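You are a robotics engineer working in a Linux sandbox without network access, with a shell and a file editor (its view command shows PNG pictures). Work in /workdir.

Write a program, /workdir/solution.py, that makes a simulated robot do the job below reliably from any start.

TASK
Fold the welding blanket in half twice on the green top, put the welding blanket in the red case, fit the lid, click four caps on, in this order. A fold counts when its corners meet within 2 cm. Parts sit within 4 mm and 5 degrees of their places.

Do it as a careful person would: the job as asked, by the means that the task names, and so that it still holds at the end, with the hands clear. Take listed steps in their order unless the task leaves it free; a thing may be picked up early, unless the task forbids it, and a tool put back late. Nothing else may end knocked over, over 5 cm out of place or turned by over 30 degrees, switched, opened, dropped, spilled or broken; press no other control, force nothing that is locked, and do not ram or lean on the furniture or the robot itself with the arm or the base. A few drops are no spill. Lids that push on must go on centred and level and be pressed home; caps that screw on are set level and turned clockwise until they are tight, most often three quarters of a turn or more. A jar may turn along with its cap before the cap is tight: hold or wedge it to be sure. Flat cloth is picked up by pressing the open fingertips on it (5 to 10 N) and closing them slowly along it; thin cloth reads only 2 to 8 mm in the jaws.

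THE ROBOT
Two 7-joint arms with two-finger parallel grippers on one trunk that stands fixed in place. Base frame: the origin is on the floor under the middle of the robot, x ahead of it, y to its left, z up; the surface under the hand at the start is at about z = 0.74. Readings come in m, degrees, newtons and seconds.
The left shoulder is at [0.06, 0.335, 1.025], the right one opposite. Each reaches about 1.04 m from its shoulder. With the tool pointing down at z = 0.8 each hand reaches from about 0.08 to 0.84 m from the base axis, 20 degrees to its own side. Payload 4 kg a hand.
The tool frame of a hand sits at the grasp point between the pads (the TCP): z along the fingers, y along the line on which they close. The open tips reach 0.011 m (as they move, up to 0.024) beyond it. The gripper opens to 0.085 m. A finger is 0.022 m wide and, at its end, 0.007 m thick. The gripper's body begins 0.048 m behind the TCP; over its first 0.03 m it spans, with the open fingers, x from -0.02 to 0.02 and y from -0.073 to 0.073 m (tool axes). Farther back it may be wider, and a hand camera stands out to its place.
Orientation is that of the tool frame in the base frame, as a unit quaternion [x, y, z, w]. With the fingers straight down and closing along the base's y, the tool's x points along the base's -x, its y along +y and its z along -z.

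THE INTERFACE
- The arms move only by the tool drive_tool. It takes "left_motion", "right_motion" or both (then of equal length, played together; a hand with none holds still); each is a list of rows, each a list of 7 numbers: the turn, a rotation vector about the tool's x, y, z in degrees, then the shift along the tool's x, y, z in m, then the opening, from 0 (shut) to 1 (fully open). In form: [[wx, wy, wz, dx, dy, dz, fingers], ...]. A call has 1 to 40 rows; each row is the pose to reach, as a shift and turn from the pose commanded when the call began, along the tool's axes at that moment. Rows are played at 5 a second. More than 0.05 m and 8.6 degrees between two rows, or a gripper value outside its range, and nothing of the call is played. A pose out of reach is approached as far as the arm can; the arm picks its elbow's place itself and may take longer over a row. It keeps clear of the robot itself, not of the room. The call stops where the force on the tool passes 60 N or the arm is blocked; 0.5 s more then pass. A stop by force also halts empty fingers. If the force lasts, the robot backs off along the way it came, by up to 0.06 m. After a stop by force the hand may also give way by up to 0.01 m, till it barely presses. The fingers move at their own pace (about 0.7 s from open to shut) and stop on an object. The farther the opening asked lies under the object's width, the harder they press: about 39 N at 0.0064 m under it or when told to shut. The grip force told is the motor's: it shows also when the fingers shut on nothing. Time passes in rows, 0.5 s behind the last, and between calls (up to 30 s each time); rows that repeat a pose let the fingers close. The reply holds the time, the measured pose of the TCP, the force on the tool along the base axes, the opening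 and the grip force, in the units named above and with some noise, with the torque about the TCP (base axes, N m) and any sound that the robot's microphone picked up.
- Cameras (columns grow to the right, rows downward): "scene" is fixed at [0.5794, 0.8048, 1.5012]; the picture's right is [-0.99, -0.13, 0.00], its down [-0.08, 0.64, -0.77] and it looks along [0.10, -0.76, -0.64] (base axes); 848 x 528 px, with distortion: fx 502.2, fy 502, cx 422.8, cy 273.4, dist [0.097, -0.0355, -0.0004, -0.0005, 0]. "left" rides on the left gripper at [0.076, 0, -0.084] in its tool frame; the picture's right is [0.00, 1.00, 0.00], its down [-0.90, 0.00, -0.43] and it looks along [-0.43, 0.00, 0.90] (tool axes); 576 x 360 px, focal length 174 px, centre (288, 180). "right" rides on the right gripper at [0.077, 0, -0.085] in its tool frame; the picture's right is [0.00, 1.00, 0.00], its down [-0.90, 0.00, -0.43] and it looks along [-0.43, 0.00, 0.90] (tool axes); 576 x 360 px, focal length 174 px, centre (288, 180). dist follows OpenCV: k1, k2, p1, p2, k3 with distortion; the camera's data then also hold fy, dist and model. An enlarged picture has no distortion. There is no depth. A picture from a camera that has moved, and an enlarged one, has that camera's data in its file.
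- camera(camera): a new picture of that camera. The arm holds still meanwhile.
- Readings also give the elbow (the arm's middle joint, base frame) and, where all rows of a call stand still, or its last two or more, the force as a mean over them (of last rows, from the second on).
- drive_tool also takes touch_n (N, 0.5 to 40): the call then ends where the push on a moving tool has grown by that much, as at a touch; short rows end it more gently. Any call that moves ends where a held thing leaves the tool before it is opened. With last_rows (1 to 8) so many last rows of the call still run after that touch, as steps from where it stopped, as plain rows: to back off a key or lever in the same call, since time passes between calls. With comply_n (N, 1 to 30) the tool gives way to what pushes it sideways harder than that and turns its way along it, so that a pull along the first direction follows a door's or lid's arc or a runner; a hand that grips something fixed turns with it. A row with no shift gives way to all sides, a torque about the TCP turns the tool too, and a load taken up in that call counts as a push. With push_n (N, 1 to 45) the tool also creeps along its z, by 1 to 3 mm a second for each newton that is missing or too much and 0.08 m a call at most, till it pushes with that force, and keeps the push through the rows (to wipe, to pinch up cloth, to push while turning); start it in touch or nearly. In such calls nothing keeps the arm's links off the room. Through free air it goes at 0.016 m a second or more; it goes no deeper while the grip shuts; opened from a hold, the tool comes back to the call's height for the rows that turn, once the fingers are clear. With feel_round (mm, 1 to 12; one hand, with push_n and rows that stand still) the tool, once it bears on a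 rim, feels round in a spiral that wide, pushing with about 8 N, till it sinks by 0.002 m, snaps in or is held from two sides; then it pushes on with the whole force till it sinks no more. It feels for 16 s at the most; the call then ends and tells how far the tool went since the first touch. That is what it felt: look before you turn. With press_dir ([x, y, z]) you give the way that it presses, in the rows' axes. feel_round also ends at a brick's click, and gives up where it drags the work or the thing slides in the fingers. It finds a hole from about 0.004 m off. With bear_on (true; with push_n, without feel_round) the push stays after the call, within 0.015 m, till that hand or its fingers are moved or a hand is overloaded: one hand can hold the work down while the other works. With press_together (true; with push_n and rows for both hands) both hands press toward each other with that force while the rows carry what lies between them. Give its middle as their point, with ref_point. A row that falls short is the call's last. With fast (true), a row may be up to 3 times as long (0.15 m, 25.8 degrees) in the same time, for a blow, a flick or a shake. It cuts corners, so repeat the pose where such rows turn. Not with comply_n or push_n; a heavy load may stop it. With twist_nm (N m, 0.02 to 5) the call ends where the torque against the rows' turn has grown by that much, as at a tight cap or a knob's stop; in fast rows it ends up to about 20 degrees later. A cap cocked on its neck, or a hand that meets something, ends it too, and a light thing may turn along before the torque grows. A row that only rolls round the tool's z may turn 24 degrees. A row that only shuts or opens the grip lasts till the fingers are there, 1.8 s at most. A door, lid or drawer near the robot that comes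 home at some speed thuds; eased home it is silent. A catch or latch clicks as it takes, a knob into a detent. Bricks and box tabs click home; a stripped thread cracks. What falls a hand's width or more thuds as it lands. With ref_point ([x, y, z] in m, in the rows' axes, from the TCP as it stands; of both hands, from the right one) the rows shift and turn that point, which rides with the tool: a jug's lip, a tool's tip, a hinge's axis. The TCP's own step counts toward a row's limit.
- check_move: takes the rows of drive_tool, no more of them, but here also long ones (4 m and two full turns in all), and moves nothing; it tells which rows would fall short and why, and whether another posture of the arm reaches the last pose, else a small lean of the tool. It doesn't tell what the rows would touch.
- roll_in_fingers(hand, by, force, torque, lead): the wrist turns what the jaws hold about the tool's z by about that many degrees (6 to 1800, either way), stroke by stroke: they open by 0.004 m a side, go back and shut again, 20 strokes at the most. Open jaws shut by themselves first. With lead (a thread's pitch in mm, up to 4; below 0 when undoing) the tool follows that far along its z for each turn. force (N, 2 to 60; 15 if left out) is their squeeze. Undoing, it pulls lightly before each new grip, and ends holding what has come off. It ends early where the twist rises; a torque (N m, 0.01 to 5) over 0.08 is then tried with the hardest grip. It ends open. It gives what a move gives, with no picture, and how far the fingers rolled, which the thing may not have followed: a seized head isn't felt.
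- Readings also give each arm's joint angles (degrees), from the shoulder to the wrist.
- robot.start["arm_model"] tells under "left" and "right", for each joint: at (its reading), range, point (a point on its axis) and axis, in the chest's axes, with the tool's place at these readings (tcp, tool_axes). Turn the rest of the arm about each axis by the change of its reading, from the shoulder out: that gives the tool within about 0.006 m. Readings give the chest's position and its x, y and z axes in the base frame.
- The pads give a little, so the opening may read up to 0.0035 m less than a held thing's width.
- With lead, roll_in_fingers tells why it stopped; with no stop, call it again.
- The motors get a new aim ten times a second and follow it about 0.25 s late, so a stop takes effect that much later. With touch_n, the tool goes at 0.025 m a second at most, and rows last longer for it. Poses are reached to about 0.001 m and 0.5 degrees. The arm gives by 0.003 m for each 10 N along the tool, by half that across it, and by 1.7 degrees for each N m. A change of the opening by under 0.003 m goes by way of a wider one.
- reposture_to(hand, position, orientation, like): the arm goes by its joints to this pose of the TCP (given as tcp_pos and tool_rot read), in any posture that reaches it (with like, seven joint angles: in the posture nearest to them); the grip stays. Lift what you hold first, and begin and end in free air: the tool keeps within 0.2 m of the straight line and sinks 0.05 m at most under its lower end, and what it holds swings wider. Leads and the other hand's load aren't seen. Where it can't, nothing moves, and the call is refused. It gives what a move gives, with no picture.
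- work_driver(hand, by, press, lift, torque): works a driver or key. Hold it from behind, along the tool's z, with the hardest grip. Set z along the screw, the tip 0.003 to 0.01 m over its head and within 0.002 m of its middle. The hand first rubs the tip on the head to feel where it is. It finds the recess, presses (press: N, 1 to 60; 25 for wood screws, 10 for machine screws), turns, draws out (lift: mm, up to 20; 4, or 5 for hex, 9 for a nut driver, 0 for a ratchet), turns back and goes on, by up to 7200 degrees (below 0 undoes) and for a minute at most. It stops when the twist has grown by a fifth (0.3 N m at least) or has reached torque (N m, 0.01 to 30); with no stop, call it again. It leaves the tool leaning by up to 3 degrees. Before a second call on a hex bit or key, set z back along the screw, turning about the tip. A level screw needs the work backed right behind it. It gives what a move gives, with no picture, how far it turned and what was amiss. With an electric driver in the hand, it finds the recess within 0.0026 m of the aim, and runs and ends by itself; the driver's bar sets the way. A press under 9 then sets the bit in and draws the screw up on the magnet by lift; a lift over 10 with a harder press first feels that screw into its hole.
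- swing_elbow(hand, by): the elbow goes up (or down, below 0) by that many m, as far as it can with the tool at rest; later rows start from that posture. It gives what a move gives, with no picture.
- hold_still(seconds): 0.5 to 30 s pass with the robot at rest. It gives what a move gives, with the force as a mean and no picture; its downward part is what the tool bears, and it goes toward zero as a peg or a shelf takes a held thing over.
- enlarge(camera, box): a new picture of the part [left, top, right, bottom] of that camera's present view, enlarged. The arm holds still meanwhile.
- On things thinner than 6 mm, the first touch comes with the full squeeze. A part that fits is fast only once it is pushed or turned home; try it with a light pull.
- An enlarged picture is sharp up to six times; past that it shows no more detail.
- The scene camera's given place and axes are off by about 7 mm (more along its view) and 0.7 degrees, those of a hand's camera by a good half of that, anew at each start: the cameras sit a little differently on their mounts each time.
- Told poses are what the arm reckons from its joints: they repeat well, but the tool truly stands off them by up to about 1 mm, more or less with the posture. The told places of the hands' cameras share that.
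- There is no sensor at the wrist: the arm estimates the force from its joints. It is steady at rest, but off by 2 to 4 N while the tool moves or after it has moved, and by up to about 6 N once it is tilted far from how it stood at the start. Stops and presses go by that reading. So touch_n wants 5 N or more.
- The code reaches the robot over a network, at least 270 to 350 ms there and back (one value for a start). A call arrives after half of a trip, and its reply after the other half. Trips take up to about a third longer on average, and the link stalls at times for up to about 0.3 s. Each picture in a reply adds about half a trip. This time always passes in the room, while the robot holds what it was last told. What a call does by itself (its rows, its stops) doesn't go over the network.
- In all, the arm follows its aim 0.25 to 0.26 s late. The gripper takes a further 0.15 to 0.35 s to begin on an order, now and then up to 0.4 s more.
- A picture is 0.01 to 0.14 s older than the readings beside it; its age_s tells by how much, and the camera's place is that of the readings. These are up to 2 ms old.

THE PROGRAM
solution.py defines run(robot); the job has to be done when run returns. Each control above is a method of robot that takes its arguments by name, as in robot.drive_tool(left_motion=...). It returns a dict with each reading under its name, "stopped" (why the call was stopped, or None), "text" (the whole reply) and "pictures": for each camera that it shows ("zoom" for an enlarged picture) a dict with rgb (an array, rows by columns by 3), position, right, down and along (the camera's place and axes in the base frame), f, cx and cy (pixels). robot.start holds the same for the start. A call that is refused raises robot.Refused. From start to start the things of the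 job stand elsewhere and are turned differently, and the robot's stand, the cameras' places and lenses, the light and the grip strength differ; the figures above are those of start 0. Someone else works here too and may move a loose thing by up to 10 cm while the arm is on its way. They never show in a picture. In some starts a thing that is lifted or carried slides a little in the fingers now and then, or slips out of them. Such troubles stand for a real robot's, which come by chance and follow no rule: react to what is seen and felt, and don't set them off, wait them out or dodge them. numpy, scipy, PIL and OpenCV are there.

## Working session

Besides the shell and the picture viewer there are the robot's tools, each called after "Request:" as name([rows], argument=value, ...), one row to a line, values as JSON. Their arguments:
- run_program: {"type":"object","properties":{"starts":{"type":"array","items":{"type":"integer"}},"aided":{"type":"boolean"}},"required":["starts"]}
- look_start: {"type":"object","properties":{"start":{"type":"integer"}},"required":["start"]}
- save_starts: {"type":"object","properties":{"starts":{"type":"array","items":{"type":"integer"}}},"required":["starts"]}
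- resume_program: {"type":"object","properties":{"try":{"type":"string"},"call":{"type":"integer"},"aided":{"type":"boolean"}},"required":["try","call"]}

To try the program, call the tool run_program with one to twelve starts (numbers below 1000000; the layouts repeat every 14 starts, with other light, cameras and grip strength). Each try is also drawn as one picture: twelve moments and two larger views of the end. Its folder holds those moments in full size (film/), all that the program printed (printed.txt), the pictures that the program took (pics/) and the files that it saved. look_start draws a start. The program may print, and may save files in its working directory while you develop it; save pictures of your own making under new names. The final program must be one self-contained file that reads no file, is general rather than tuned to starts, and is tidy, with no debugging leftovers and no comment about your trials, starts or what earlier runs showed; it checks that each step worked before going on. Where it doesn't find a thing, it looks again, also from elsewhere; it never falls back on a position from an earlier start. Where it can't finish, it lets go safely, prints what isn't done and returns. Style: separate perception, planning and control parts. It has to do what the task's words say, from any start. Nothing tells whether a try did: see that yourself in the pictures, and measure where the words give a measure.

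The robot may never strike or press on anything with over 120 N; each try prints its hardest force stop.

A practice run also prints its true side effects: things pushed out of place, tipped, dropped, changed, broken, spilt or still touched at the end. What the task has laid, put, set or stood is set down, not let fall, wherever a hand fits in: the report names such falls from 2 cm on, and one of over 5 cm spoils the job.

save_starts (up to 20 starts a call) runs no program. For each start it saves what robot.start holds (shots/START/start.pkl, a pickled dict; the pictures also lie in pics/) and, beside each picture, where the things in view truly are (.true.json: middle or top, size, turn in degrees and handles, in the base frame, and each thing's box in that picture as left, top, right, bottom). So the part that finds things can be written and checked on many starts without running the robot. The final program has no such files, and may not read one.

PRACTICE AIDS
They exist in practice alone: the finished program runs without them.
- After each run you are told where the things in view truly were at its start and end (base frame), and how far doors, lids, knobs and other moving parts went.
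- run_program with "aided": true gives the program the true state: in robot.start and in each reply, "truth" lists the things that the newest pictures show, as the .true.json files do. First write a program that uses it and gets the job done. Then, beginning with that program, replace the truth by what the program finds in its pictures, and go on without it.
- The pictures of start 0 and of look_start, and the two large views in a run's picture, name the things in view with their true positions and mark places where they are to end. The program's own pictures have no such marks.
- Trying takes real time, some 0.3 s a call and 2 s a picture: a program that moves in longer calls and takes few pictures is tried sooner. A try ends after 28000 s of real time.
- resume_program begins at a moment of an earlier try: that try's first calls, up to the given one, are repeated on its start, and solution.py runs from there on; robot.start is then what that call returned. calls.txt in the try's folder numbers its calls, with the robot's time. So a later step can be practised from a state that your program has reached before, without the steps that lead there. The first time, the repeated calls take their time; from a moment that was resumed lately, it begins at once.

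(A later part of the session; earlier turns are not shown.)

View /workdir/pics/m0.png

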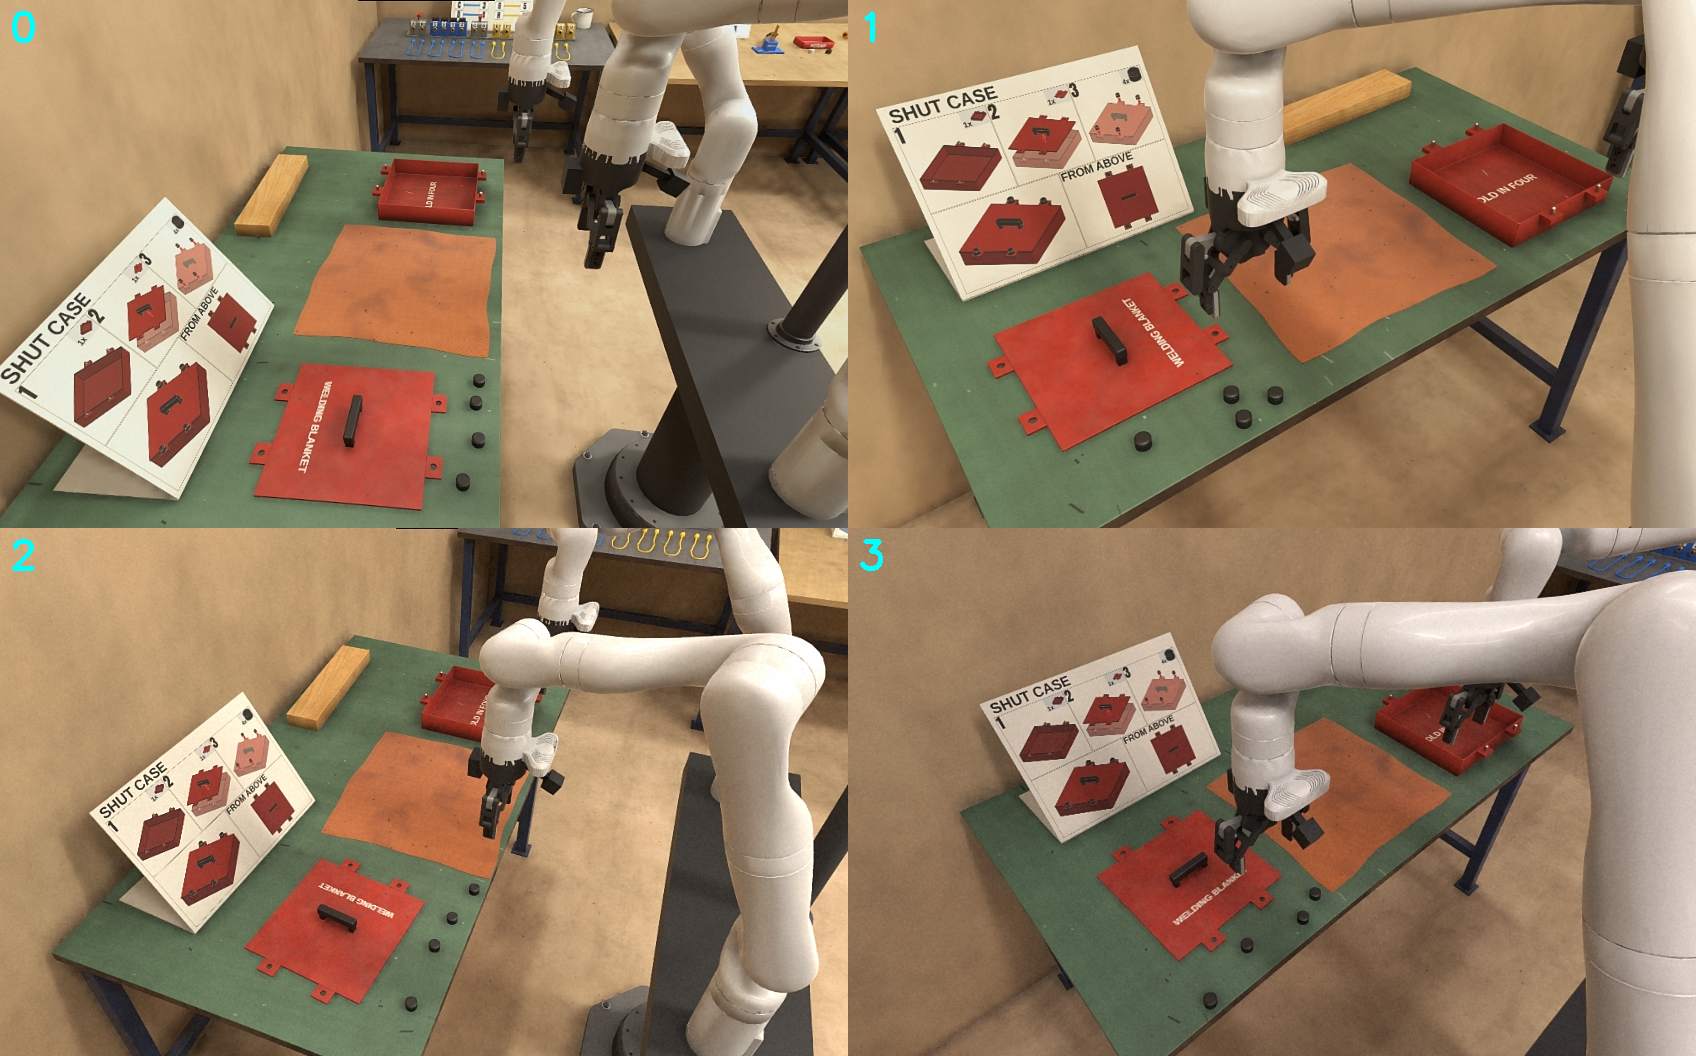

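View /workdir/pics/m1.png

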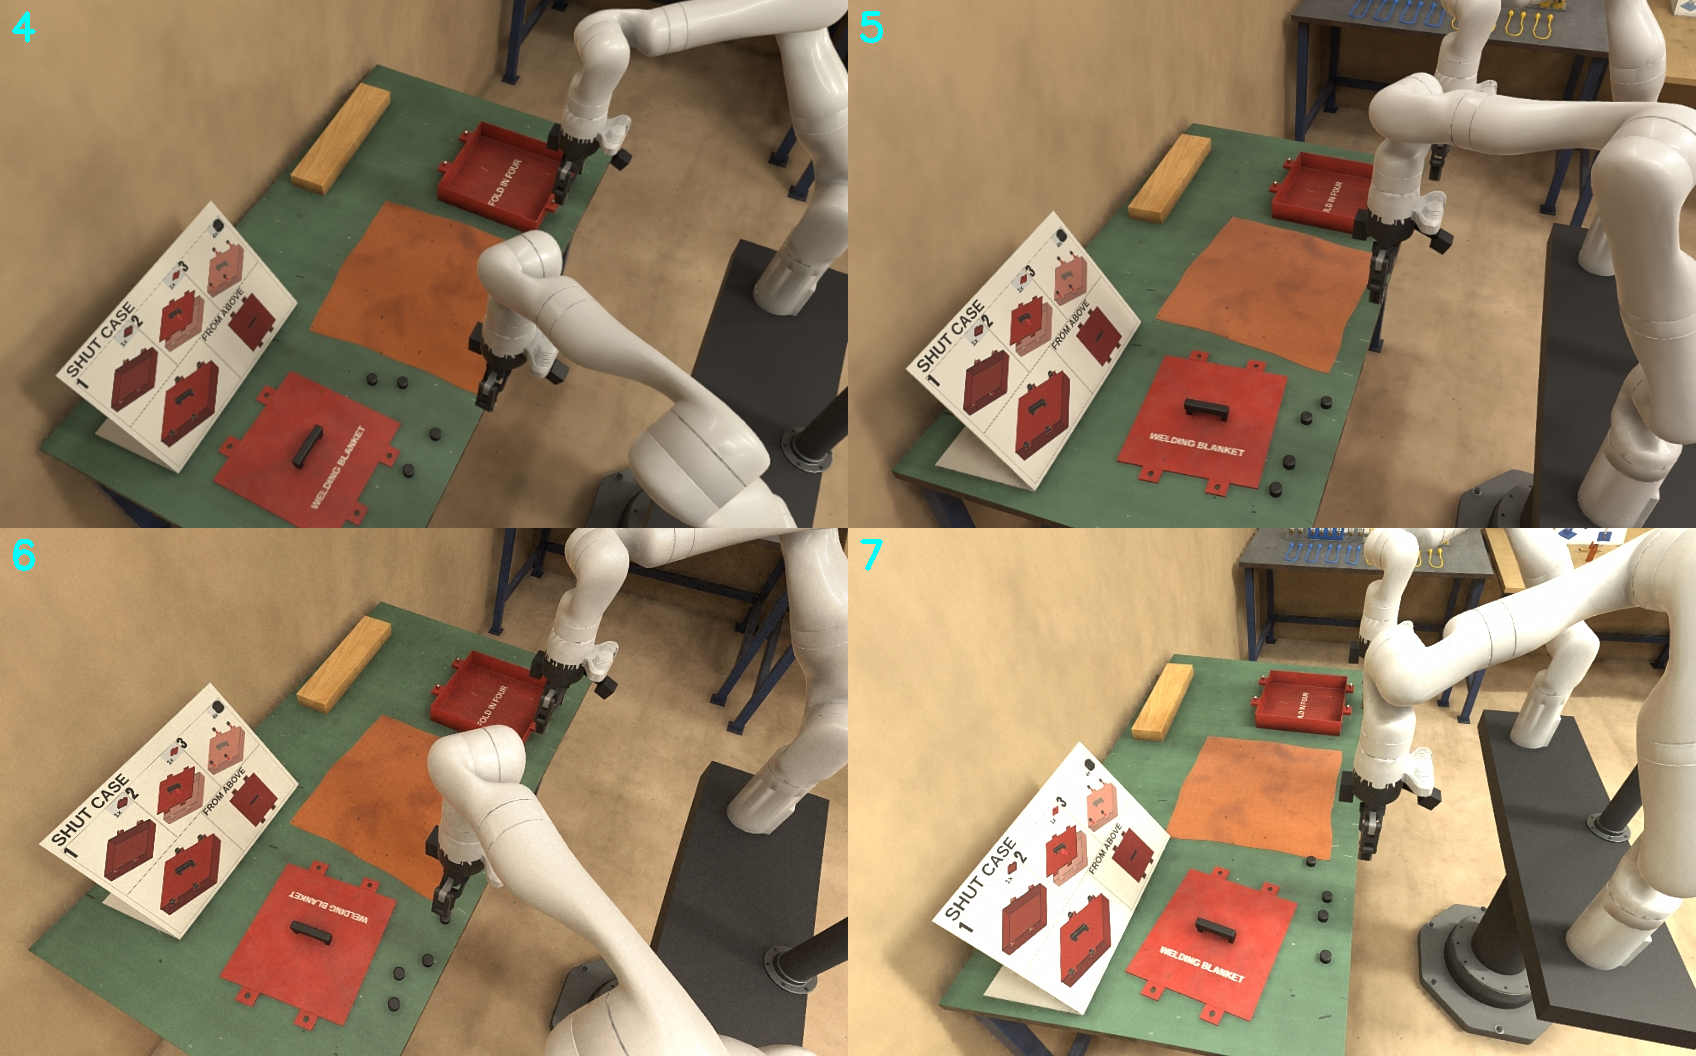

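View /workdir/pics/m2.png

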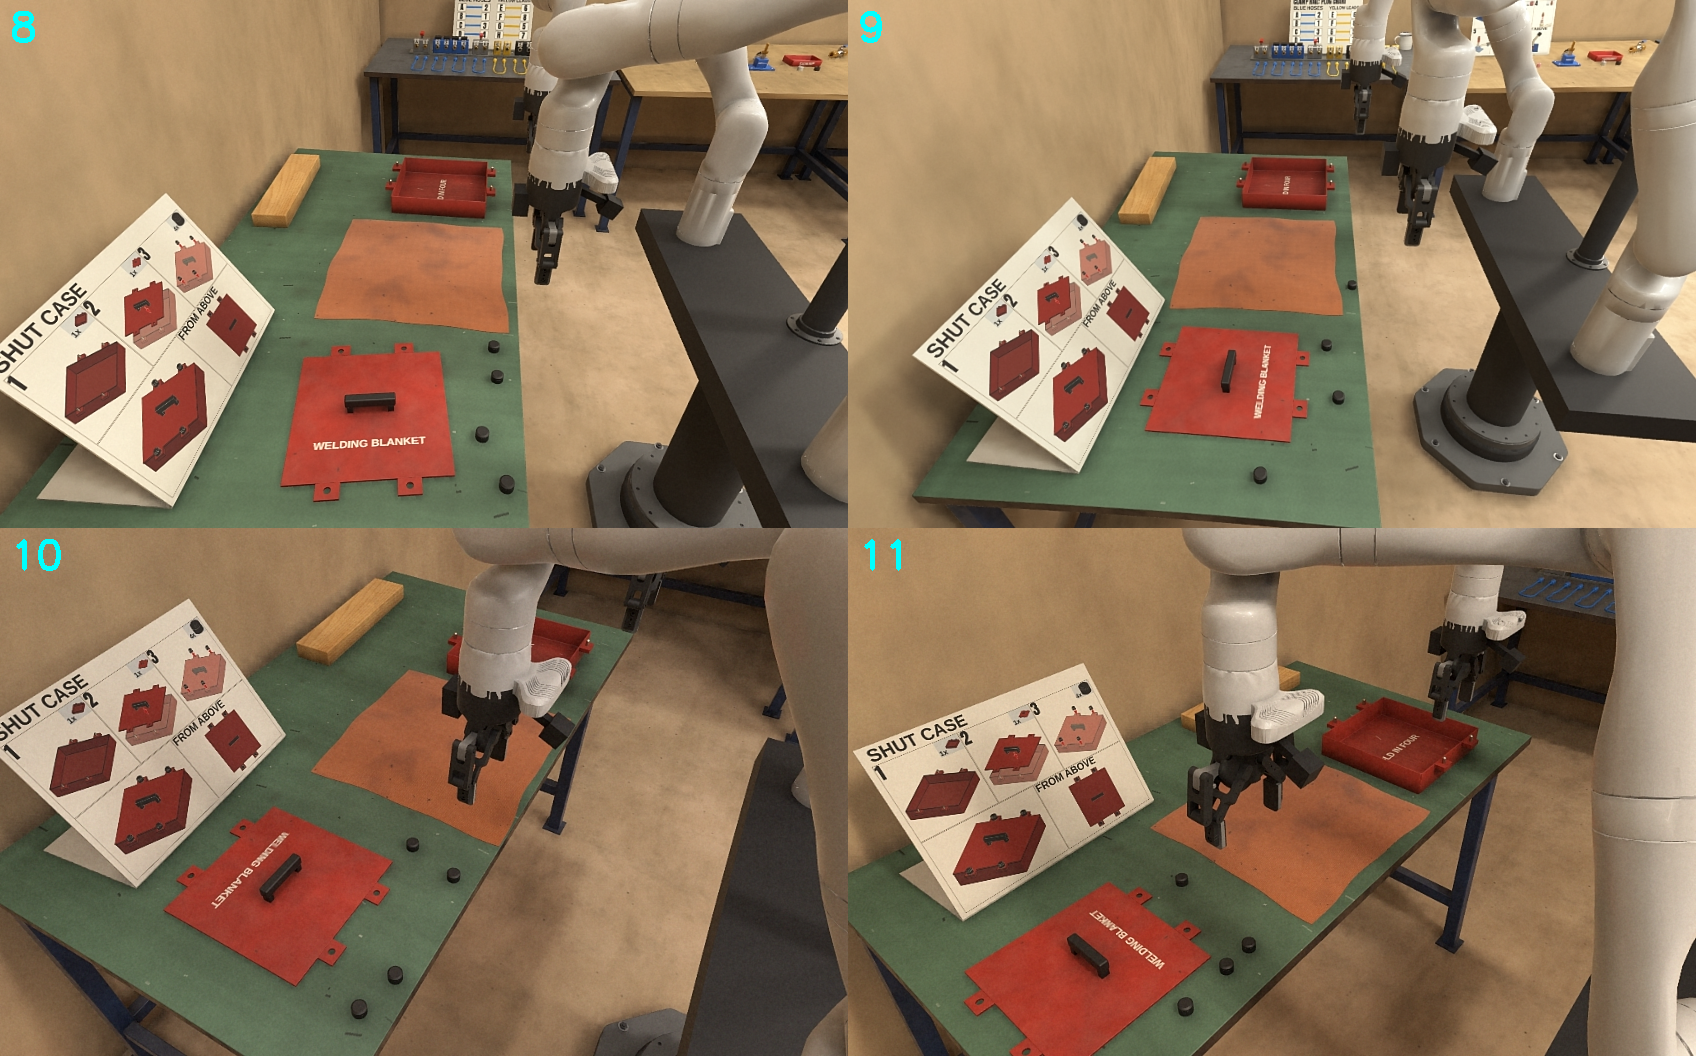

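View /workdir/pics/m3.png

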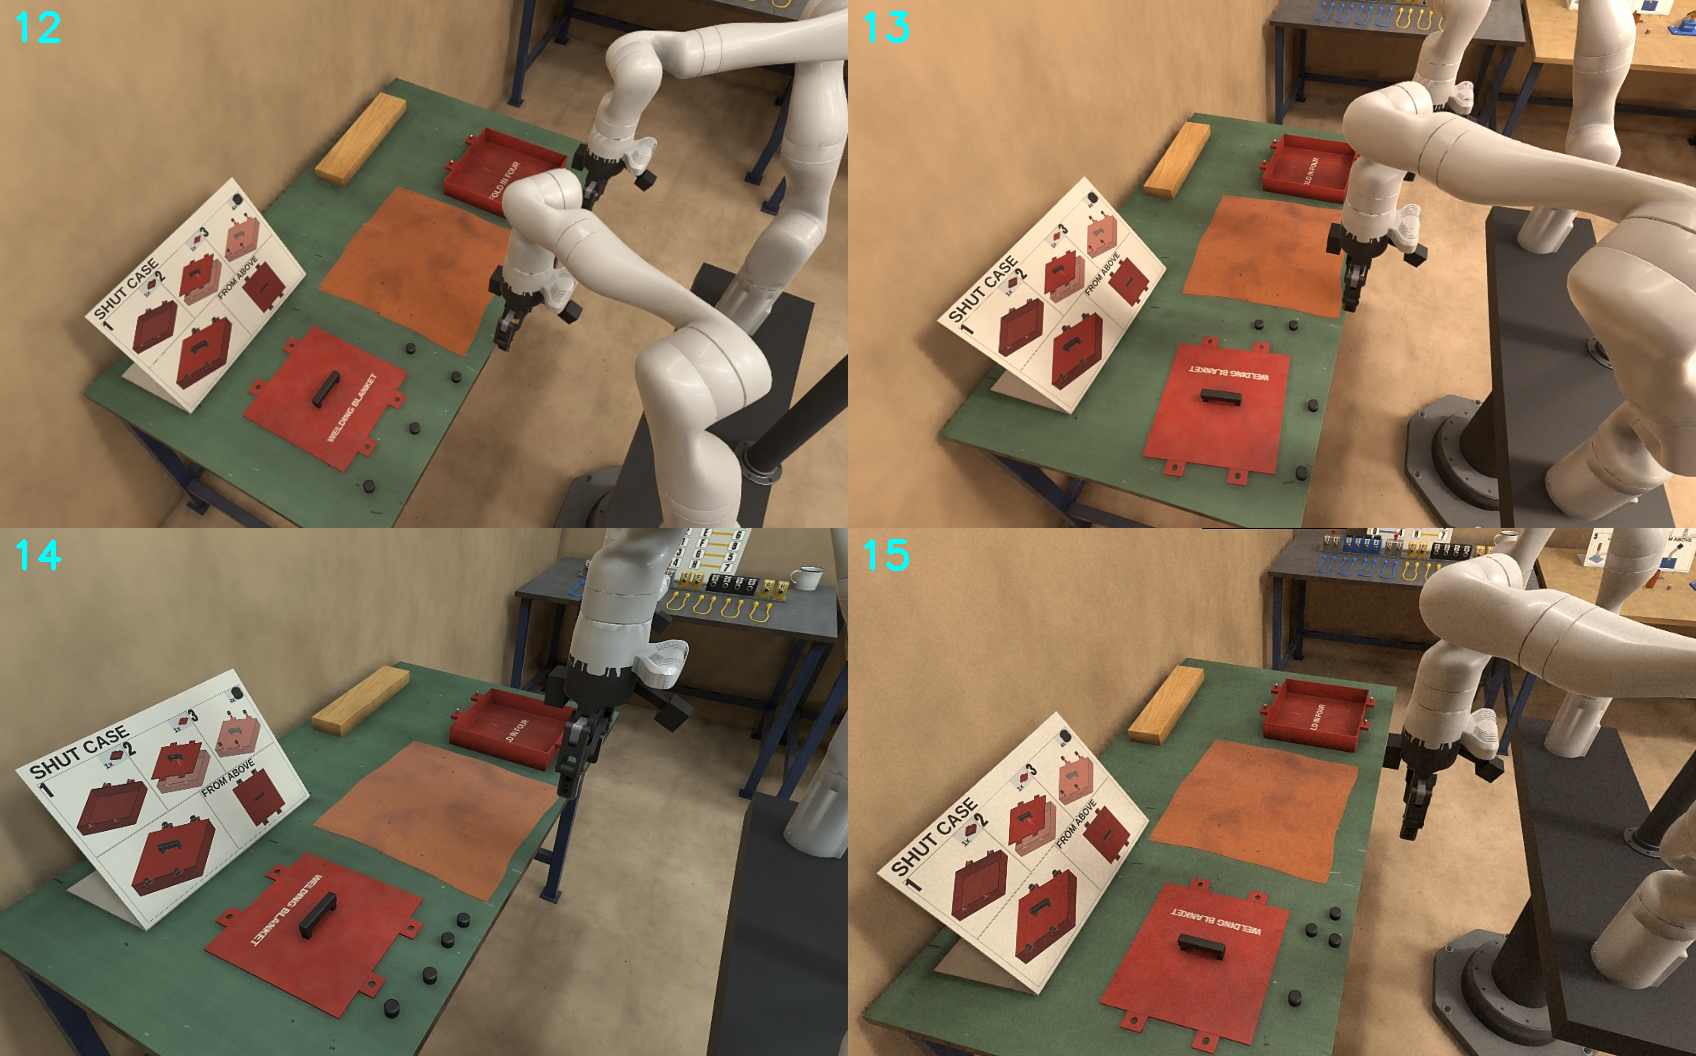

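```bash
cd /workdir; python3 -c "
import json
for i in range(20):
    seen={}
    for c in ['scene','left','right']:
        for t in json.load(open(f'shots/{i}/pics/000_{c}.true.json'))['things']:
            seen[(t['name'],str(t.get('centre',t.get('top'))))]=t
    print('---',i)
    for t in seen.values():
        if t['name']=='black cap': print('  cap',t['centre'],t['size'],end='')
    print()
    for t in seen.values():
        if t['name']=='black cap': continue
        print(' ',{k:v for k,v in t.items() if k not in('box','own_corners','tilt','lies_open','top_z')})
"
```

```text
--- 0
  cap [0.551, 0.202, 0.748] [0.022, 0.022, 0.016]  cap [0.547, 0.325, 0.748] [0.022, 0.022, 0.016]  cap [0.554, 0.252, 0.748] [0.022, 0.022, 0.016]  cap [0.568, 0.399, 0.748] [0.022, 0.022, 0.016]
  {'name': 'welding blanket', 'centre': [0.734, -0.071, 0.741], 'corners': [[0.535, 0.14, 0.741], [0.529, -0.262, 0.741], [0.926, -0.275, 0.741], [0.933, 0.126, 0.741]]}
  {'name': 'green top', 'top': [0.87, -0.05, 0.74], 'size': [1.29, 0.71], 'yaw': -90.0}
  {'name': 'blanket case', 'top': [0.715, -0.435, 0.744], 'size': [0.25, 0.25], 'yaw': -90.0}
  {'name': 'case lid', 'centre': [0.758, 0.323, 0.758], 'size': [0.256, 0.308, 0.036], 'yaw': 92.0, 'foot_top_z': [0.74, 0.776], 'handles': [[0.758, 0.323, 0.767]]}
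  {'name': 'red case', 'centre': [0.715, -0.435, 0.773], 'size': [0.256, 0.304, 0.067], 'yaw': -90.0, 'foot_top_z': [0.74, 0.807]}
--- 1
  cap [0.538, 0.43, 0.748] [0.022, 0.022, 0.016]  cap [0.583, 0.421, 0.748] [0.022, 0.022, 0.016]  cap [0.583, 0.555, 0.748] [0.022, 0.022, 0.016]  cap [0.547, 0.373, 0.748] [0.022, 0.022, 0.016]
  {'name': 'welding blanket', 'centre': [0.775, 0.091, 0.741], 'corners': [[0.578, 0.303, 0.741], [0.569, -0.099, 0.741], [0.966, -0.114, 0.741], [0.975, 0.287, 0.741]]}
  {'name': 'green top', 'top': [0.87, 0.1, 0.74], 'size': [1.29, 0.71], 'yaw': -90.0}
  {'name': 'blanket case', 'top': [0.715, -0.285, 0.744], 'size': [0.25, 0.25], 'yaw': -90.0}
  {'name': 'case lid', 'centre': [0.76, 0.515, 0.758], 'size': [0.256, 0.308, 0.036], 'yaw': 0.0, 'foot_top_z': [0.74, 0.776], 'handles': [[0.76, 0.515, 0.767]]}
--- 2
  cap [0.563, 0.335, 0.748] [0.022, 0.022, 0.016]  cap [0.553, 0.262, 0.748] [0.022, 0.022, 0.016]  cap [0.534, 0.177, 0.748] [0.022, 0.022, 0.016]  cap [0.559, 0.464, 0.748] [0.022, 0.022, 0.016]
  {'name': 'welding blanket', 'centre': [0.723, -0.067, 0.741], 'corners': [[0.91, 0.141, 0.741], [0.513, 0.132, 0.741], [0.529, -0.269, 0.741], [0.926, -0.259, 0.741]]}
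  {'name': 'green top', 'top': [0.87, -0.05, 0.74], 'size': [1.29, 0.71], 'yaw': -90.0}
  {'name': 'blanket case', 'top': [0.715, -0.435, 0.744], 'size': [0.25, 0.25], 'yaw': -90.0}
  {'name': 'case lid', 'centre': [0.76, 0.354, 0.758], 'size': [0.256, 0.308, 0.036], 'yaw': -6.0, 'foot_top_z': [0.74, 0.776], 'handles': [[0.76, 0.354, 0.767]]}
  {'name': 'red case', 'centre': [0.715, -0.435, 0.773], 'size': [0.256, 0.304, 0.067], 'yaw': -90.0, 'foot_top_z': [0.74, 0.807]}
--- 3
  cap [0.566, 0.231, 0.748] [0.022, 0.022, 0.016]  cap [0.544, 0.284, 0.748] [0.022, 0.022, 0.016]  cap [0.531, 0.501, 0.748] [0.022, 0.022, 0.016]  cap [0.568, 0.396, 0.748] [0.022, 0.022, 0.016]
  {'name': 'welding blanket', 'centre': [0.76, 0.0, 0.741], 'corners': [[0.948, 0.207, 0.741], [0.55, 0.2, 0.741], [0.563, -0.201, 0.741], [0.961, -0.194, 0.741]]}
  {'name': 'green top', 'top': [0.87, 0.0, 0.74], 'size': [1.29, 0.71], 'yaw': -90.0}
  {'name': 'blanket case', 'top': [0.715, -0.385, 0.744], 'size': [0.25, 0.25], 'yaw': -90.0}
  {'name': 'case lid', 'centre': [0.761, 0.382, 0.758], 'size': [0.256, 0.308, 0.036], 'yaw': -86.0, 'foot_top_z': [0.74, 0.776], 'handles': [[0.761, 0.382, 0.767]]}
  {'name': 'red case', 'centre': [0.715, -0.385, 0.773], 'size': [0.256, 0.304, 0.067], 'yaw': -90.0, 'foot_top_z': [0.74, 0.807]}
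--- 4
  cap [0.571, 0.295, 0.748] [0.022, 0.022, 0.016]  cap [0.68, 0.226, 0.748] [0.022, 0.022, 0.016]  cap [0.583, 0.382, 0.748] [0.022, 0.022, 0.016]  cap [0.738, 0.247, 0.748] [0.022, 0.022, 0.016]
  {'name': 'welding blanket', 'centre': [0.741, -0.014, 0.741], 'corners': [[0.918, 0.202, 0.741], [0.522, 0.175, 0.741], [0.556, -0.225, 0.741], [0.953, -0.197, 0.741]]}
  {'name': 'green top', 'top': [0.87, 0.0, 0.74], 'size': [1.29, 0.71], 'yaw': -90.0}
  {'name': 'blanket case', 'top': [0.715, -0.385, 0.744], 'size': [0.25, 0.25], 'yaw': -90.0}
  {'name': 'case lid', 'centre': [0.771, 0.431, 0.758], 'size': [0.256, 0.308, 0.036], 'yaw': -90.0, 'foot_top_z': [0.74, 0.776], 'handles': [[0.771, 0.431, 0.767]]}
  {'name': 'red case', 'centre': [0.715, -0.385, 0.773], 'size': [0.256, 0.304, 0.067], 'yaw': -90.0, 'foot_top_z': [0.74, 0.807]}
--- 5
  cap [0.553, 0.28, 0.748] [0.022, 0.022, 0.016]  cap [0.581, 0.429, 0.748] [0.022, 0.022, 0.016]  cap [0.579, 0.328, 0.748] [0.022, 0.022, 0.016]  cap [0.587, 0.487, 0.748] [0.022, 0.022, 0.016]
  {'name': 'welding blanket', 'centre': [0.757, -0.017, 0.741], 'corners': [[0.569, 0.203, 0.741], [0.543, -0.197, 0.741], [0.939, -0.23, 0.741], [0.965, 0.17, 0.741]]}
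  {'name': 'green top', 'top': [0.87, 0.0, 0.74], 'size': [1.29, 0.71], 'yaw': -90.0}
  {'name': 'blanket case', 'top': [0.715, -0.385, 0.744], 'size': [0.25, 0.25], 'yaw': -90.0}
  {'name': 'case lid', 'centre': [0.757, 0.378, 0.758], 'size': [0.256, 0.308, 0.036], 'yaw': -174.0, 'foot_top_z': [0.74, 0.776], 'handles': [[0.757, 0.378, 0.767]]}
--- 6
  cap [0.561, 0.417, 0.748] [0.022, 0.022, 0.016]  cap [0.552, 0.225, 0.748] [0.022, 0.022, 0.016]  cap [0.58, 0.365, 0.748] [0.022, 0.022, 0.016]  cap [0.543, 0.318, 0.748] [0.022, 0.022, 0.016]
  {'name': 'welding blanket', 'centre': [0.774, -0.01, 0.741], 'corners': [[0.575, 0.201, 0.741], [0.569, -0.201, 0.741], [0.966, -0.214, 0.741], [0.973, 0.187, 0.741]]}
  {'name': 'green top', 'top': [0.87, 0.0, 0.74], 'size': [1.29, 0.71], 'yaw': -90.0}
  {'name': 'blanket case', 'top': [0.715, -0.385, 0.744], 'size': [0.25, 0.25], 'yaw': -90.0}
  {'name': 'case lid', 'centre': [0.767, 0.382, 0.758], 'size': [0.256, 0.308, 0.036], 'yaw': 8.0, 'foot_top_z': [0.74, 0.776], 'handles': [[0.767, 0.382, 0.767]]}
  {'name': 'red case', 'centre': [0.715, -0.385, 0.773], 'size': [0.256, 0.304, 0.067], 'yaw': -90.0, 'foot_top_z': [0.74, 0.807]}
--- 7
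  cap [0.568, 0.316, 0.748] [0.022, 0.022, 0.016]  cap [0.572, 0.364, 0.748] [0.022, 0.022, 0.016]  cap [0.613, 0.228, 0.748] [0.022, 0.022, 0.016]  cap [0.558, 0.452, 0.748] [0.022, 0.022, 0.016]
  {'name': 'welding blanket', 'centre': [0.776, 0.008, 0.741], 'corners': [[0.969, 0.211, 0.744], [0.571, 0.213, 0.741], [0.576, -0.189, 0.741], [0.974, -0.19, 0.741]]}
  {'name': 'green top', 'top': [0.87, 0.0, 0.74], 'size': [1.29, 0.71], 'yaw': -90.0}
  {'name': 'blanket case', 'top': [0.715, -0.385, 0.744], 'size': [0.25, 0.25], 'yaw': -90.0}
  {'name': 'case lid', 'centre': [0.778, 0.442, 0.758], 'size': [0.256, 0.308, 0.036], 'yaw': 169.0, 'foot_top_z': [0.74, 0.776], 'handles': [[0.778, 0.442, 0.767]]}
  {'name': 'red case', 'centre': [0.715, -0.385, 0.773], 'size': [0.256, 0.304, 0.067], 'yaw': -90.0, 'foot_top_z': [0.74, 0.807]}
--- 8
  cap [0.56, 0.137, 0.748] [0.022, 0.022, 0.016]  cap [0.554, 0.212, 0.748] [0.022, 0.022, 0.016]  cap [0.578, 0.337, 0.748] [0.022, 0.022, 0.016]  cap [0.541, 0.418, 0.748] [0.022, 0.022, 0.016]
  {'name': 'welding blanket', 'centre': [0.738, -0.114, 0.741], 'corners': [[0.927, 0.093, 0.741], [0.53, 0.087, 0.741], [0.542, -0.314, 0.741], [0.939, -0.309, 0.741]]}
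  {'name': 'green top', 'top': [0.87, -0.1, 0.74], 'size': [1.29, 0.71], 'yaw': -90.0}
  {'name': 'blanket case', 'top': [0.715, -0.485, 0.744], 'size': [0.25, 0.25], 'yaw': -90.0}
  {'name': 'case lid', 'centre': [0.765, 0.308, 0.758], 'size': [0.256, 0.308, 0.036], 'yaw': -170.0, 'foot_top_z': [0.74, 0.776], 'handles': [[0.765, 0.308, 0.767]]}
  {'name': 'red case', 'centre': [0.715, -0.485, 0.773], 'size': [0.256, 0.304, 0.067], 'yaw': -90.0, 'foot_top_z': [0.74, 0.807]}
--- 9
  cap [0.696, 0.638, 0.748] [0.022, 0.022, 0.016]  cap [0.588, 0.351, 0.748] [0.022, 0.022, 0.016]  cap [0.525, 0.15, 0.748] [0.022, 0.022, 0.016]  cap [0.567, 0.479, 0.748] [0.022, 0.022, 0.016]
  {'name': 'welding blanket', 'centre': [0.76, 0.05, 0.741], 'corners': [[0.948, 0.257, 0.741], [0.55, 0.25, 0.741], [0.563, -0.151, 0.741], [0.961, -0.144, 0.741]]}
  {'name': 'green top', 'top': [0.87, 0.05, 0.74], 'size': [1.29, 0.71], 'yaw': -90.0}
  {'name': 'blanket case', 'top': [0.715, -0.335, 0.744], 'size': [0.25, 0.25], 'yaw': -90.0}
  {'name': 'case lid', 'centre': [0.777, 0.445, 0.758], 'size': [0.256, 0.308, 0.036], 'yaw': -91.0, 'foot_top_z': [0.74, 0.776], 'handles': [[0.777, 0.445, 0.767]]}
  {'name': 'red case', 'centre': [0.715, -0.335, 0.773], 'size': [0.256, 0.304, 0.067], 'yaw': -90.0, 'foot_top_z': [0.74, 0.807]}
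--- 10
  cap [0.542, 0.365, 0.748] [0.022, 0.022, 0.016]  cap [0.55, 0.167, 0.748] [0.022, 0.022, 0.016]  cap [0.558, 0.43, 0.748] [0.022, 0.022, 0.016]  cap [0.642, 0.144, 0.748] [0.022, 0.022, 0.016]
  {'name': 'welding blanket', 'centre': [0.722, -0.131, 0.741], 'corners': [[0.91, 0.076, 0.741], [0.513, 0.069, 0.741], [0.527, -0.332, 0.741], [0.924, -0.324, 0.741]]}
  {'name': 'green top', 'top': [0.87, -0.1, 0.74], 'size': [1.29, 0.71], 'yaw': -90.0}
  {'name': 'blanket case', 'top': [0.715, -0.485, 0.744], 'size': [0.25, 0.25], 'yaw': -90.0}
  {'name': 'case lid', 'centre': [0.783, 0.316, 0.758], 'size': [0.256, 0.308, 0.036], 'yaw': 90.0, 'foot_top_z': [0.74, 0.776], 'handles': [[0.783, 0.316, 0.767]]}
--- 11
  cap [0.765, 0.249, 0.748] [0.022, 0.022, 0.016]  cap [0.575, 0.284, 0.748] [0.022, 0.022, 0.016]  cap [0.572, 0.336, 0.748] [0.022, 0.022, 0.016]  cap [0.567, 0.424, 0.748] [0.022, 0.022, 0.016]
  {'name': 'welding blanket', 'centre': [0.737, -0.022, 0.741], 'corners': [[0.929, 0.183, 0.741], [0.531, 0.181, 0.741], [0.539, -0.22, 0.741], [0.936, -0.219, 0.741]]}
  {'name': 'green top', 'top': [0.87, 0.0, 0.74], 'size': [1.29, 0.71], 'yaw': -90.0}
  {'name': 'blanket case', 'top': [0.715, -0.385, 0.744], 'size': [0.25, 0.25], 'yaw': -90.0}
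  {'name': 'case lid', 'centre': [0.736, 0.461, 0.758], 'size': [0.256, 0.308, 0.036], 'yaw': -1.0, 'foot_top_z': [0.74, 0.776], 'handles': [[0.736, 0.461, 0.767]]}
  {'name': 'red case', 'centre': [0.715, -0.385, 0.773], 'size': [0.256, 0.304, 0.067], 'yaw': -90.0, 'foot_top_z': [0.74, 0.807]}
--- 12
  cap [0.547, 0.131, 0.748] [0.022, 0.022, 0.016]  cap [0.671, 0.117, 0.748] [0.022, 0.022, 0.016]  cap [0.567, 0.279, 0.748] [0.022, 0.022, 0.016]  cap [0.585, 0.427, 0.748] [0.022, 0.022, 0.016]
  {'name': 'welding blanket', 'centre': [0.767, -0.128, 0.741], 'corners': [[0.956, 0.079, 0.741], [0.558, 0.073, 0.741], [0.571, -0.329, 0.741], [0.969, -0.322, 0.741]]}
  {'name': 'green top', 'top': [0.87, -0.1, 0.74], 'size': [1.29, 0.71], 'yaw': -90.0}
  {'name': 'blanket case', 'top': [0.715, -0.485, 0.744], 'size': [0.25, 0.25], 'yaw': -90.0}
  {'name': 'case lid', 'centre': [0.774, 0.3, 0.758], 'size': [0.256, 0.308, 0.036], 'yaw': -90.0, 'foot_top_z': [0.74, 0.776], 'handles': [[0.774, 0.3, 0.767]]}
--- 13
  cap [0.623, 0.122, 0.748] [0.022, 0.022, 0.016]  cap [0.535, 0.306, 0.748] [0.022, 0.022, 0.016]  cap [0.528, 0.441, 0.748] [0.022, 0.022, 0.016]  cap [0.702, 0.142, 0.748] [0.022, 0.022, 0.016]
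  {'name': 'welding blanket', 'centre': [0.742, -0.121, 0.741], 'corners': [[0.919, 0.095, 0.741], [0.523, 0.068, 0.741], [0.557, -0.332, 0.741], [0.954, -0.304, 0.741]]}
  {'name': 'green top', 'top': [0.87, -0.1, 0.74], 'size': [1.29, 0.71], 'yaw': -90.0}
  {'name': 'blanket case', 'top': [0.715, -0.485, 0.744], 'size': [0.25, 0.25], 'yaw': -90.0}
  {'name': 'case lid', 'centre': [0.72, 0.346, 0.758], 'size': [0.256, 0.308, 0.036], 'yaw': 8.0, 'foot_top_z': [0.74, 0.776], 'handles': [[0.72, 0.346, 0.767]]}
--- 14
  cap [0.551, 0.202, 0.748] [0.022, 0.022, 0.016]  cap [0.547, 0.325, 0.748] [0.022, 0.022, 0.016]  cap [0.554, 0.252, 0.748] [0.022, 0.022, 0.016]  cap [0.568, 0.399, 0.748] [0.022, 0.022, 0.016]
  {'name': 'welding blanket', 'centre': [0.734, -0.071, 0.741], 'corners': [[0.535, 0.14, 0.741], [0.529, -0.262, 0.741], [0.926, -0.275, 0.741], [0.933, 0.126, 0.741]]}
  {'name': 'green top', 'top': [0.87, -0.05, 0.74], 'size': [1.29, 0.71], 'yaw': -90.0}
  {'name': 'blanket case', 'top': [0.715, -0.435, 0.744], 'size': [0.25, 0.25], 'yaw': -90.0}
  {'name': 'case lid', 'centre': [0.758, 0.323, 0.758], 'size': [0.256, 0.308, 0.036], 'yaw': 92.0, 'foot_top_z': [0.74, 0.776], 'handles': [[0.758, 0.323, 0.767]]}
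  {'name': 'red case', 'centre': [0.715, -0.435, 0.773], 'size': [0.256, 0.304, 0.067], 'yaw': -90.0, 'foot_top_z': [0.74, 0.807]}
--- 15
  cap [0.538, 0.43, 0.748] [0.022, 0.022, 0.016]  cap [0.583, 0.421, 0.748] [0.022, 0.022, 0.016]  cap [0.583, 0.555, 0.748] [0.022, 0.022, 0.016]  cap [0.547, 0.373, 0.748] [0.022, 0.022, 0.016]
  {'name': 'welding blanket', 'centre': [0.775, 0.091, 0.741], 'corners': [[0.578, 0.303, 0.741], [0.569, -0.099, 0.741], [0.966, -0.114, 0.741], [0.975, 0.287, 0.741]]}
  {'name': 'green top', 'top': [0.87, 0.1, 0.74], 'size': [1.29, 0.71], 'yaw': -90.0}
  {'name': 'blanket case', 'top': [0.715, -0.285, 0.744], 'size': [0.25, 0.25], 'yaw': -90.0}
  {'name': 'case lid', 'centre': [0.76, 0.515, 0.758], 'size': [0.256, 0.308, 0.036], 'yaw': 0.0, 'foot_top_z': [0.74, 0.776], 'handles': [[0.76, 0.515, 0.767]]}
--- 16
  cap [0.563, 0.335, 0.748] [0.022, 0.022, 0.016]  cap [0.553, 0.262, 0.748] [0.022, 0.022, 0.016]  cap [0.534, 0.177, 0.748] [0.022, 0.022, 0.016]  cap [0.559, 0.464, 0.748] [0.022, 0.022, 0.016]
  {'name': 'welding blanket', 'centre': [0.723, -0.067, 0.741], 'corners': [[0.91, 0.141, 0.741], [0.513, 0.132, 0.741], [0.529, -0.269, 0.741], [0.926, -0.259, 0.741]]}
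  {'name': 'green top', 'top': [0.87, -0.05, 0.74], 'size': [1.29, 0.71], 'yaw': -90.0}
  {'name': 'blanket case', 'top': [0.715, -0.435, 0.744], 'size': [0.25, 0.25], 'yaw': -90.0}
  {'name': 'case lid', 'centre': [0.76, 0.354, 0.758], 'size': [0.256, 0.308, 0.036], 'yaw': -6.0, 'foot_top_z': [0.74, 0.776], 'handles': [[0.76, 0.354, 0.767]]}
  {'name': 'red case', 'centre': [0.715, -0.435, 0.773], 'size': [0.256, 0.304, 0.067], 'yaw': -90.0, 'foot_top_z': [0.74, 0.807]}
--- 17
  cap [0.566, 0.231, 0.748] [0.022, 0.022, 0.016]  cap [0.544, 0.284, 0.748] [0.022, 0.022, 0.016]  cap [0.531, 0.501, 0.748] [0.022, 0.022, 0.016]  cap [0.568, 0.396, 0.748] [0.022, 0.022, 0.016]
  {'name': 'welding blanket', 'centre': [0.76, 0.0, 0.741], 'corners': [[0.948, 0.207, 0.741], [0.55, 0.2, 0.741], [0.563, -0.201, 0.741], [0.961, -0.194, 0.741]]}
  {'name': 'green top', 'top': [0.87, 0.0, 0.74], 'size': [1.29, 0.71], 'yaw': -90.0}
  {'name': 'blanket case', 'top': [0.715, -0.385, 0.744], 'size': [0.25, 0.25], 'yaw': -90.0}
  {'name': 'case lid', 'centre': [0.761, 0.382, 0.758], 'size': [0.256, 0.308, 0.036], 'yaw': -86.0, 'foot_top_z': [0.74, 0.776], 'handles': [[0.761, 0.382, 0.767]]}
  {'name': 'red case', 'centre': [0.715, -0.385, 0.773], 'size': [0.256, 0.304, 0.067], 'yaw': -90.0, 'foot_top_z': [0.74, 0.807]}
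--- 18
  cap [0.571, 0.295, 0.748] [0.022, 0.022, 0.016]  cap [0.68, 0.226, 0.748] [0.022, 0.022, 0.016]  cap [0.583, 0.382, 0.748] [0.022, 0.022, 0.016]  cap [0.738, 0.247, 0.748] [0.022, 0.022, 0.016]
  {'name': 'welding blanket', 'centre': [0.741, -0.014, 0.741], 'corners': [[0.918, 0.202, 0.741], [0.522, 0.175, 0.741], [0.556, -0.225, 0.741], [0.953, -0.197, 0.741]]}
  {'name': 'green top', 'top': [0.87, 0.0, 0.74], 'size': [1.29, 0.71], 'yaw': -90.0}
  {'name': 'blanket case', 'top': [0.715, -0.385, 0.744], 'size': [0.25, 0.25], 'yaw': -90.0}
  {'name': 'case lid', 'centre': [0.771, 0.431, 0.758], 'size': [0.256, 0.308, 0.036], 'yaw': -90.0, 'foot_top_z': [0.74, 0.776], 'handles': [[0.771, 0.431, 0.767]]}
--- 19
  cap [0.553, 0.28, 0.748] [0.022, 0.022, 0.016]  cap [0.581, 0.429, 0.748] [0.022, 0.022, 0.016]  cap [0.579, 0.328, 0.748] [0.022, 0.022, 0.016]  cap [0.587, 0.487, 0.748] [0.022, 0.022, 0.016]
  {'name': 'welding blanket', 'centre': [0.757, -0.017, 0.741], 'corners': [[0.569, 0.203, 0.741], [0.543, -0.197, 0.741], [0.939, -0.23, 0.741], [0.965, 0.17, 0.741]]}
  {'name': 'green top', 'top': [0.87, 0.0, 0.74], 'size': [1.29, 0.71], 'yaw': -90.0}
  {'name': 'blanket case', 'top': [0.715, -0.385, 0.744], 'size': [0.25, 0.25], 'yaw': -90.0}
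  {'name': 'case lid', 'centre': [0.757, 0.378, 0.758], 'size': [0.256, 0.308, 0.036], 'yaw': -174.0, 'foot_top_z': [0.74, 0.776], 'handles': [[0.757, 0.378, 0.767]]}
  {'name': 'red case', 'centre': [0.715, -0.385, 0.773], 'size': [0.256, 0.304, 0.067], 'yaw': -90.0, 'foot_top_z': [0.74, 0.807]}
```

```bash
mkdir -p /workdir/dev; cd /workdir/dev; cat > lib0.py <<'EOF'
import numpy as np, cv2, time, pickle
from scipy.spatial.transform import Rotation as Rot, Slerp
np.set_printoptions(precision=4, suppress=True, linewidth=160)
HANDS=('left','right')
def ori(heading=0., lean=0., roll=0.):
    """camera on the side 'heading', fingers leaning that way"""
    base=np.array([[1,0,0],[0,-1,0],[0,0,-1.]])
    return Rot.from_euler('z',heading,degrees=True)*Rot.from_euler('y',-lean,degrees=True)*Rot.from_matrix(base)*Rot.from_euler('z',roll,degrees=True)
class Bot:
    def __init__(s,robot):
        s.r=robot; s.last=robot.start; s.open={h:min(1,robot.start[h+'_gripper_width']/0.085) for h in HANDS}
        for h in HANDS:
            if robot.start[h+'_grasp_force']>5: s.open[h]=0
        s.t0=time.time(); s.verbose=False
    def pos(s,h): return np.array(s.last[h+'_tcp_pos'])
    def rot(s,h): return Rot.from_quat(s.last[h+'_tool_rot'])
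    def tip(s,h,d=0.024): return s.pos(h)+s.rot(h).apply([0,0,d])
    def show(s,tag):
        L=s.last
        print(f"[{tag}] t={L['time']} real={time.time()-s.t0:.0f} stop={L['stopped']}")
        for h in HANDS: print('   ',h,L[h+'_tcp_pos'],'F',L[h+'_ft_force'],'w',L[h+'_gripper_width'],L[h+'_grasp_force'],L[h+'_joint angles'])
        if s.verbose: print(L['text'], list(L.keys()), list(L.get('pictures',{}).keys()))
    def rows(s,paths,**kw):
        """paths: hand -> list of (p,R,open)"""
        n=len(next(iter(paths.values())))
        ref={h:(s.pos(h),s.rot(h)) for h in paths}
        for i in range(0,n,40):
            args={}
            for h,pl in paths.items():
                p0,R0=ref[h]
                args[h+'_motion']=[[*map(float,(R0.inv()*R).as_rotvec(degrees=True)),*map(float,R0.inv().apply(p-p0)),float(o)] for p,R,o in pl[i:i+40]]
                ref[h]=pl[i:i+40][-1][:2]; s.open[h]=pl[i:i+40][-1][2]
            s.last=s.r.drive_tool(**args,**kw)
            if s.last['stopped']: break
        return s.last
    def go(s,step=0.04,turn=8.,tag='go',**kw):
        """left=[(p,R,open),...] waypoints"""
        way={h:kw.pop(h) for h in HANDS if h in kw}
        way={h:(w if isinstance(w,list) else [w]) for h,w in way.items()}
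        cur={h:(s.pos(h),s.rot(h),s.open[h]) for h in way}
        paths={h:[] for h in way}
        for k in range(len(next(iter(way.values())))):
            tg={}
            for h in way:
                w=list(way[h][k])+[None]*3
                tg[h]=(cur[h][0] if w[0] is None else np.array(w[0],float),cur[h][1] if w[1] is None else w[1],cur[h][2] if w[2] is None else w[2])
            n=max(1,*[int(np.ceil(max(np.linalg.norm(tg[h][0]-cur[h][0])/step,np.degrees((cur[h][1].inv()*tg[h][1]).magnitude())/turn))) for h in way])
            for h in way:
                rv=(cur[h][1].inv()*tg[h][1]).as_rotvec()
                for i in range(1,n+1):
                    f=i/n
                    paths[h].append((cur[h][0]+f*(tg[h][0]-cur[h][0]),cur[h][1]*Rot.from_rotvec(f*rv),cur[h][2]+f*(tg[h][2]-cur[h][2])))
            cur=tg
        s.rows(paths,**kw); s.show(tag); return s.last
    def grip(s,n=1,tag='grip',hold=0,**kw):
        tg={h:kw.pop(h) for h in HANDS if h in kw}
        args={h+'_motion':[[0,0,0,0,0,0,float(s.open[h]+(o-s.open[h])*min(n,i+1)/n)] for i in range(n+hold)] for h,o in tg.items()}
        s.last=s.r.drive_tool(**args,**kw); s.open.update(tg); s.show(tag); return s.last
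    def cam(s,c='scene'):
        r=s.r.camera(camera=c); s.truth=r.get('truth'); return r['pictures'][c]
    def zoom(s,c,box):
        r=s.r.enlarge(camera=c,box=[int(b) for b in box]); return r['pictures']['zoom']
    def zoom_at(s,p,half=70):
        u=project(s.scene,p)[0]
        u=np.clip(u,[half*1.6,half],[848-half*1.6,528-half])
        return s.zoom('scene',[u[0]-half*1.6,u[1]-half,u[0]+half*1.6,u[1]+half])
def things(tr):
    return tr['things'] if isinstance(tr,dict) and 'things' in tr else tr
def find(tr,name): return [t for t in things(tr) if t['name']==name]
def project(c,P):
    P=np.atleast_2d(P)-c['position']
    z=P@c['along']; x=P@c['right']/z; y=P@c['down']/z
    if c.get('dist') is not None:
        k1,k2,p1,p2,k3=c['dist']; r=x*x+y*y; g=1+k1*r+k2*r*r+k3*r**3
        x,y=x*g+2*p1*x*y+p2*(r+2*x*x),y*g+p1*(r+2*y*y)+2*p2*x*y
    return np.stack([c['f']*x+c['cx'],c.get('fy',c['f'])*y+c['cy']],-1)
EOF
cat > e1.py <<'EOF'
def run(robot):
    b=Bot(robot); b.scene=robot.start['pictures']['scene']
    print(robot.start['truth'])
    C=np.array(find(robot.start['truth'],'welding blanket')[0]['corners'])
    c=C.mean(0)
    far={h:[p for p in C if p[0]>c[0] and (p[1]>c[1])==(h=='left')][0] for h in HANDS}
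    near={h:[p for p in C if p[0]<c[0] and (p[1]>c[1])==(h=='left')][0] for h in HANDS}
    sg={'left':1,'right':-1}
    b.verbose=True
    print(robot.check_move(left_motion=[[0,0,-90,0,0,0,1],[0,0,-180,0,0,0,1]])['text'])
    print(robot.check_move(right_motion=[[0,0,-90,0,0,0,1],[0,0,-180,0,0,0,1]])['text'])
    b.go(left=[([.55,.25,1.0],ori(-90),1),([.6,.25,1.0],ori(0,20),1)],right=[([.55,-.3,1.0],ori(90),1),([.6,-.3,1.0],ori(0,20),1)])
    b.cam('left'); b.cam('right'); b.cam()
    R=ori(0,36)
    def tcp(tip,R): return np.array(tip)-R.apply([0,0,0.022])
    g={h:far[h]+[-0.02,-sg[h]*0.03,0] for h in HANDS}
    b.go(**{h:[(tcp(g[h]+[0,0,.1],R),R,0.45),(tcp(g[h]+[0,0,.025],R),R,0.45)] for h in HANDS})
    for h in HANDS:
        b.go(**{h:(tcp(g[h]+[0,0,-.01],R),R)},step=0.002,touch_n=6,tag='touch')
    b.zoom_at(g['left'],50); b.cam('left')
    b.grip(n=12,hold=3,left=0,right=0,push_n=7)
    b.verbose=False
    b.zoom_at(g['left'],50); b.cam('left')
    b.go(**{h:(b.pos(h)+[-0.01,0,.05],R) for h in HANDS},step=0.015)
    b.zoom_at(g['left'],70); b.cam('left'); b.cam(); print(find(b.truth,'welding blanket'))
    e={h:near[h]+[0.02,-sg[h]*0.03,0] for h in HANDS}
    def arc(h,a):
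        f=(1-np.cos(a))/2; Rk=ori(0,36*(1-f))
        return (tcp(g[h]+f*(e[h]-g[h])+[0,0,0.015+0.14*np.sin(a)],Rk),Rk)
    b.go(**{h:[arc(h,a) for a in np.radians(np.arange(25,101,5))] for h in HANDS})
    b.cam(); print(find(b.truth,'welding blanket'))
    b.go(**{h:[arc(h,a) for a in np.radians(np.arange(105,181,5))] for h in HANDS})
    b.cam(); print(find(b.truth,'welding blanket')); b.zoom_at(e['left'],70)
    b.grip(n=4,hold=2,left=0.45,right=0.45)
    b.zoom_at(e['left'],70)
    b.go(**{h:[(b.pos(h)+[0,0,.05],),(b.pos(h)+[-0.05,sg[h]*.1,.25],ori(0,20),1)] for h in HANDS},step=0.025)
    b.cam(); print(find(b.truth,'welding blanket')); b.zoom_at(c,100); b.cam('left')
EOF
cat lib0.py e1.py > ../solution.py
```

```text
(no output)
```

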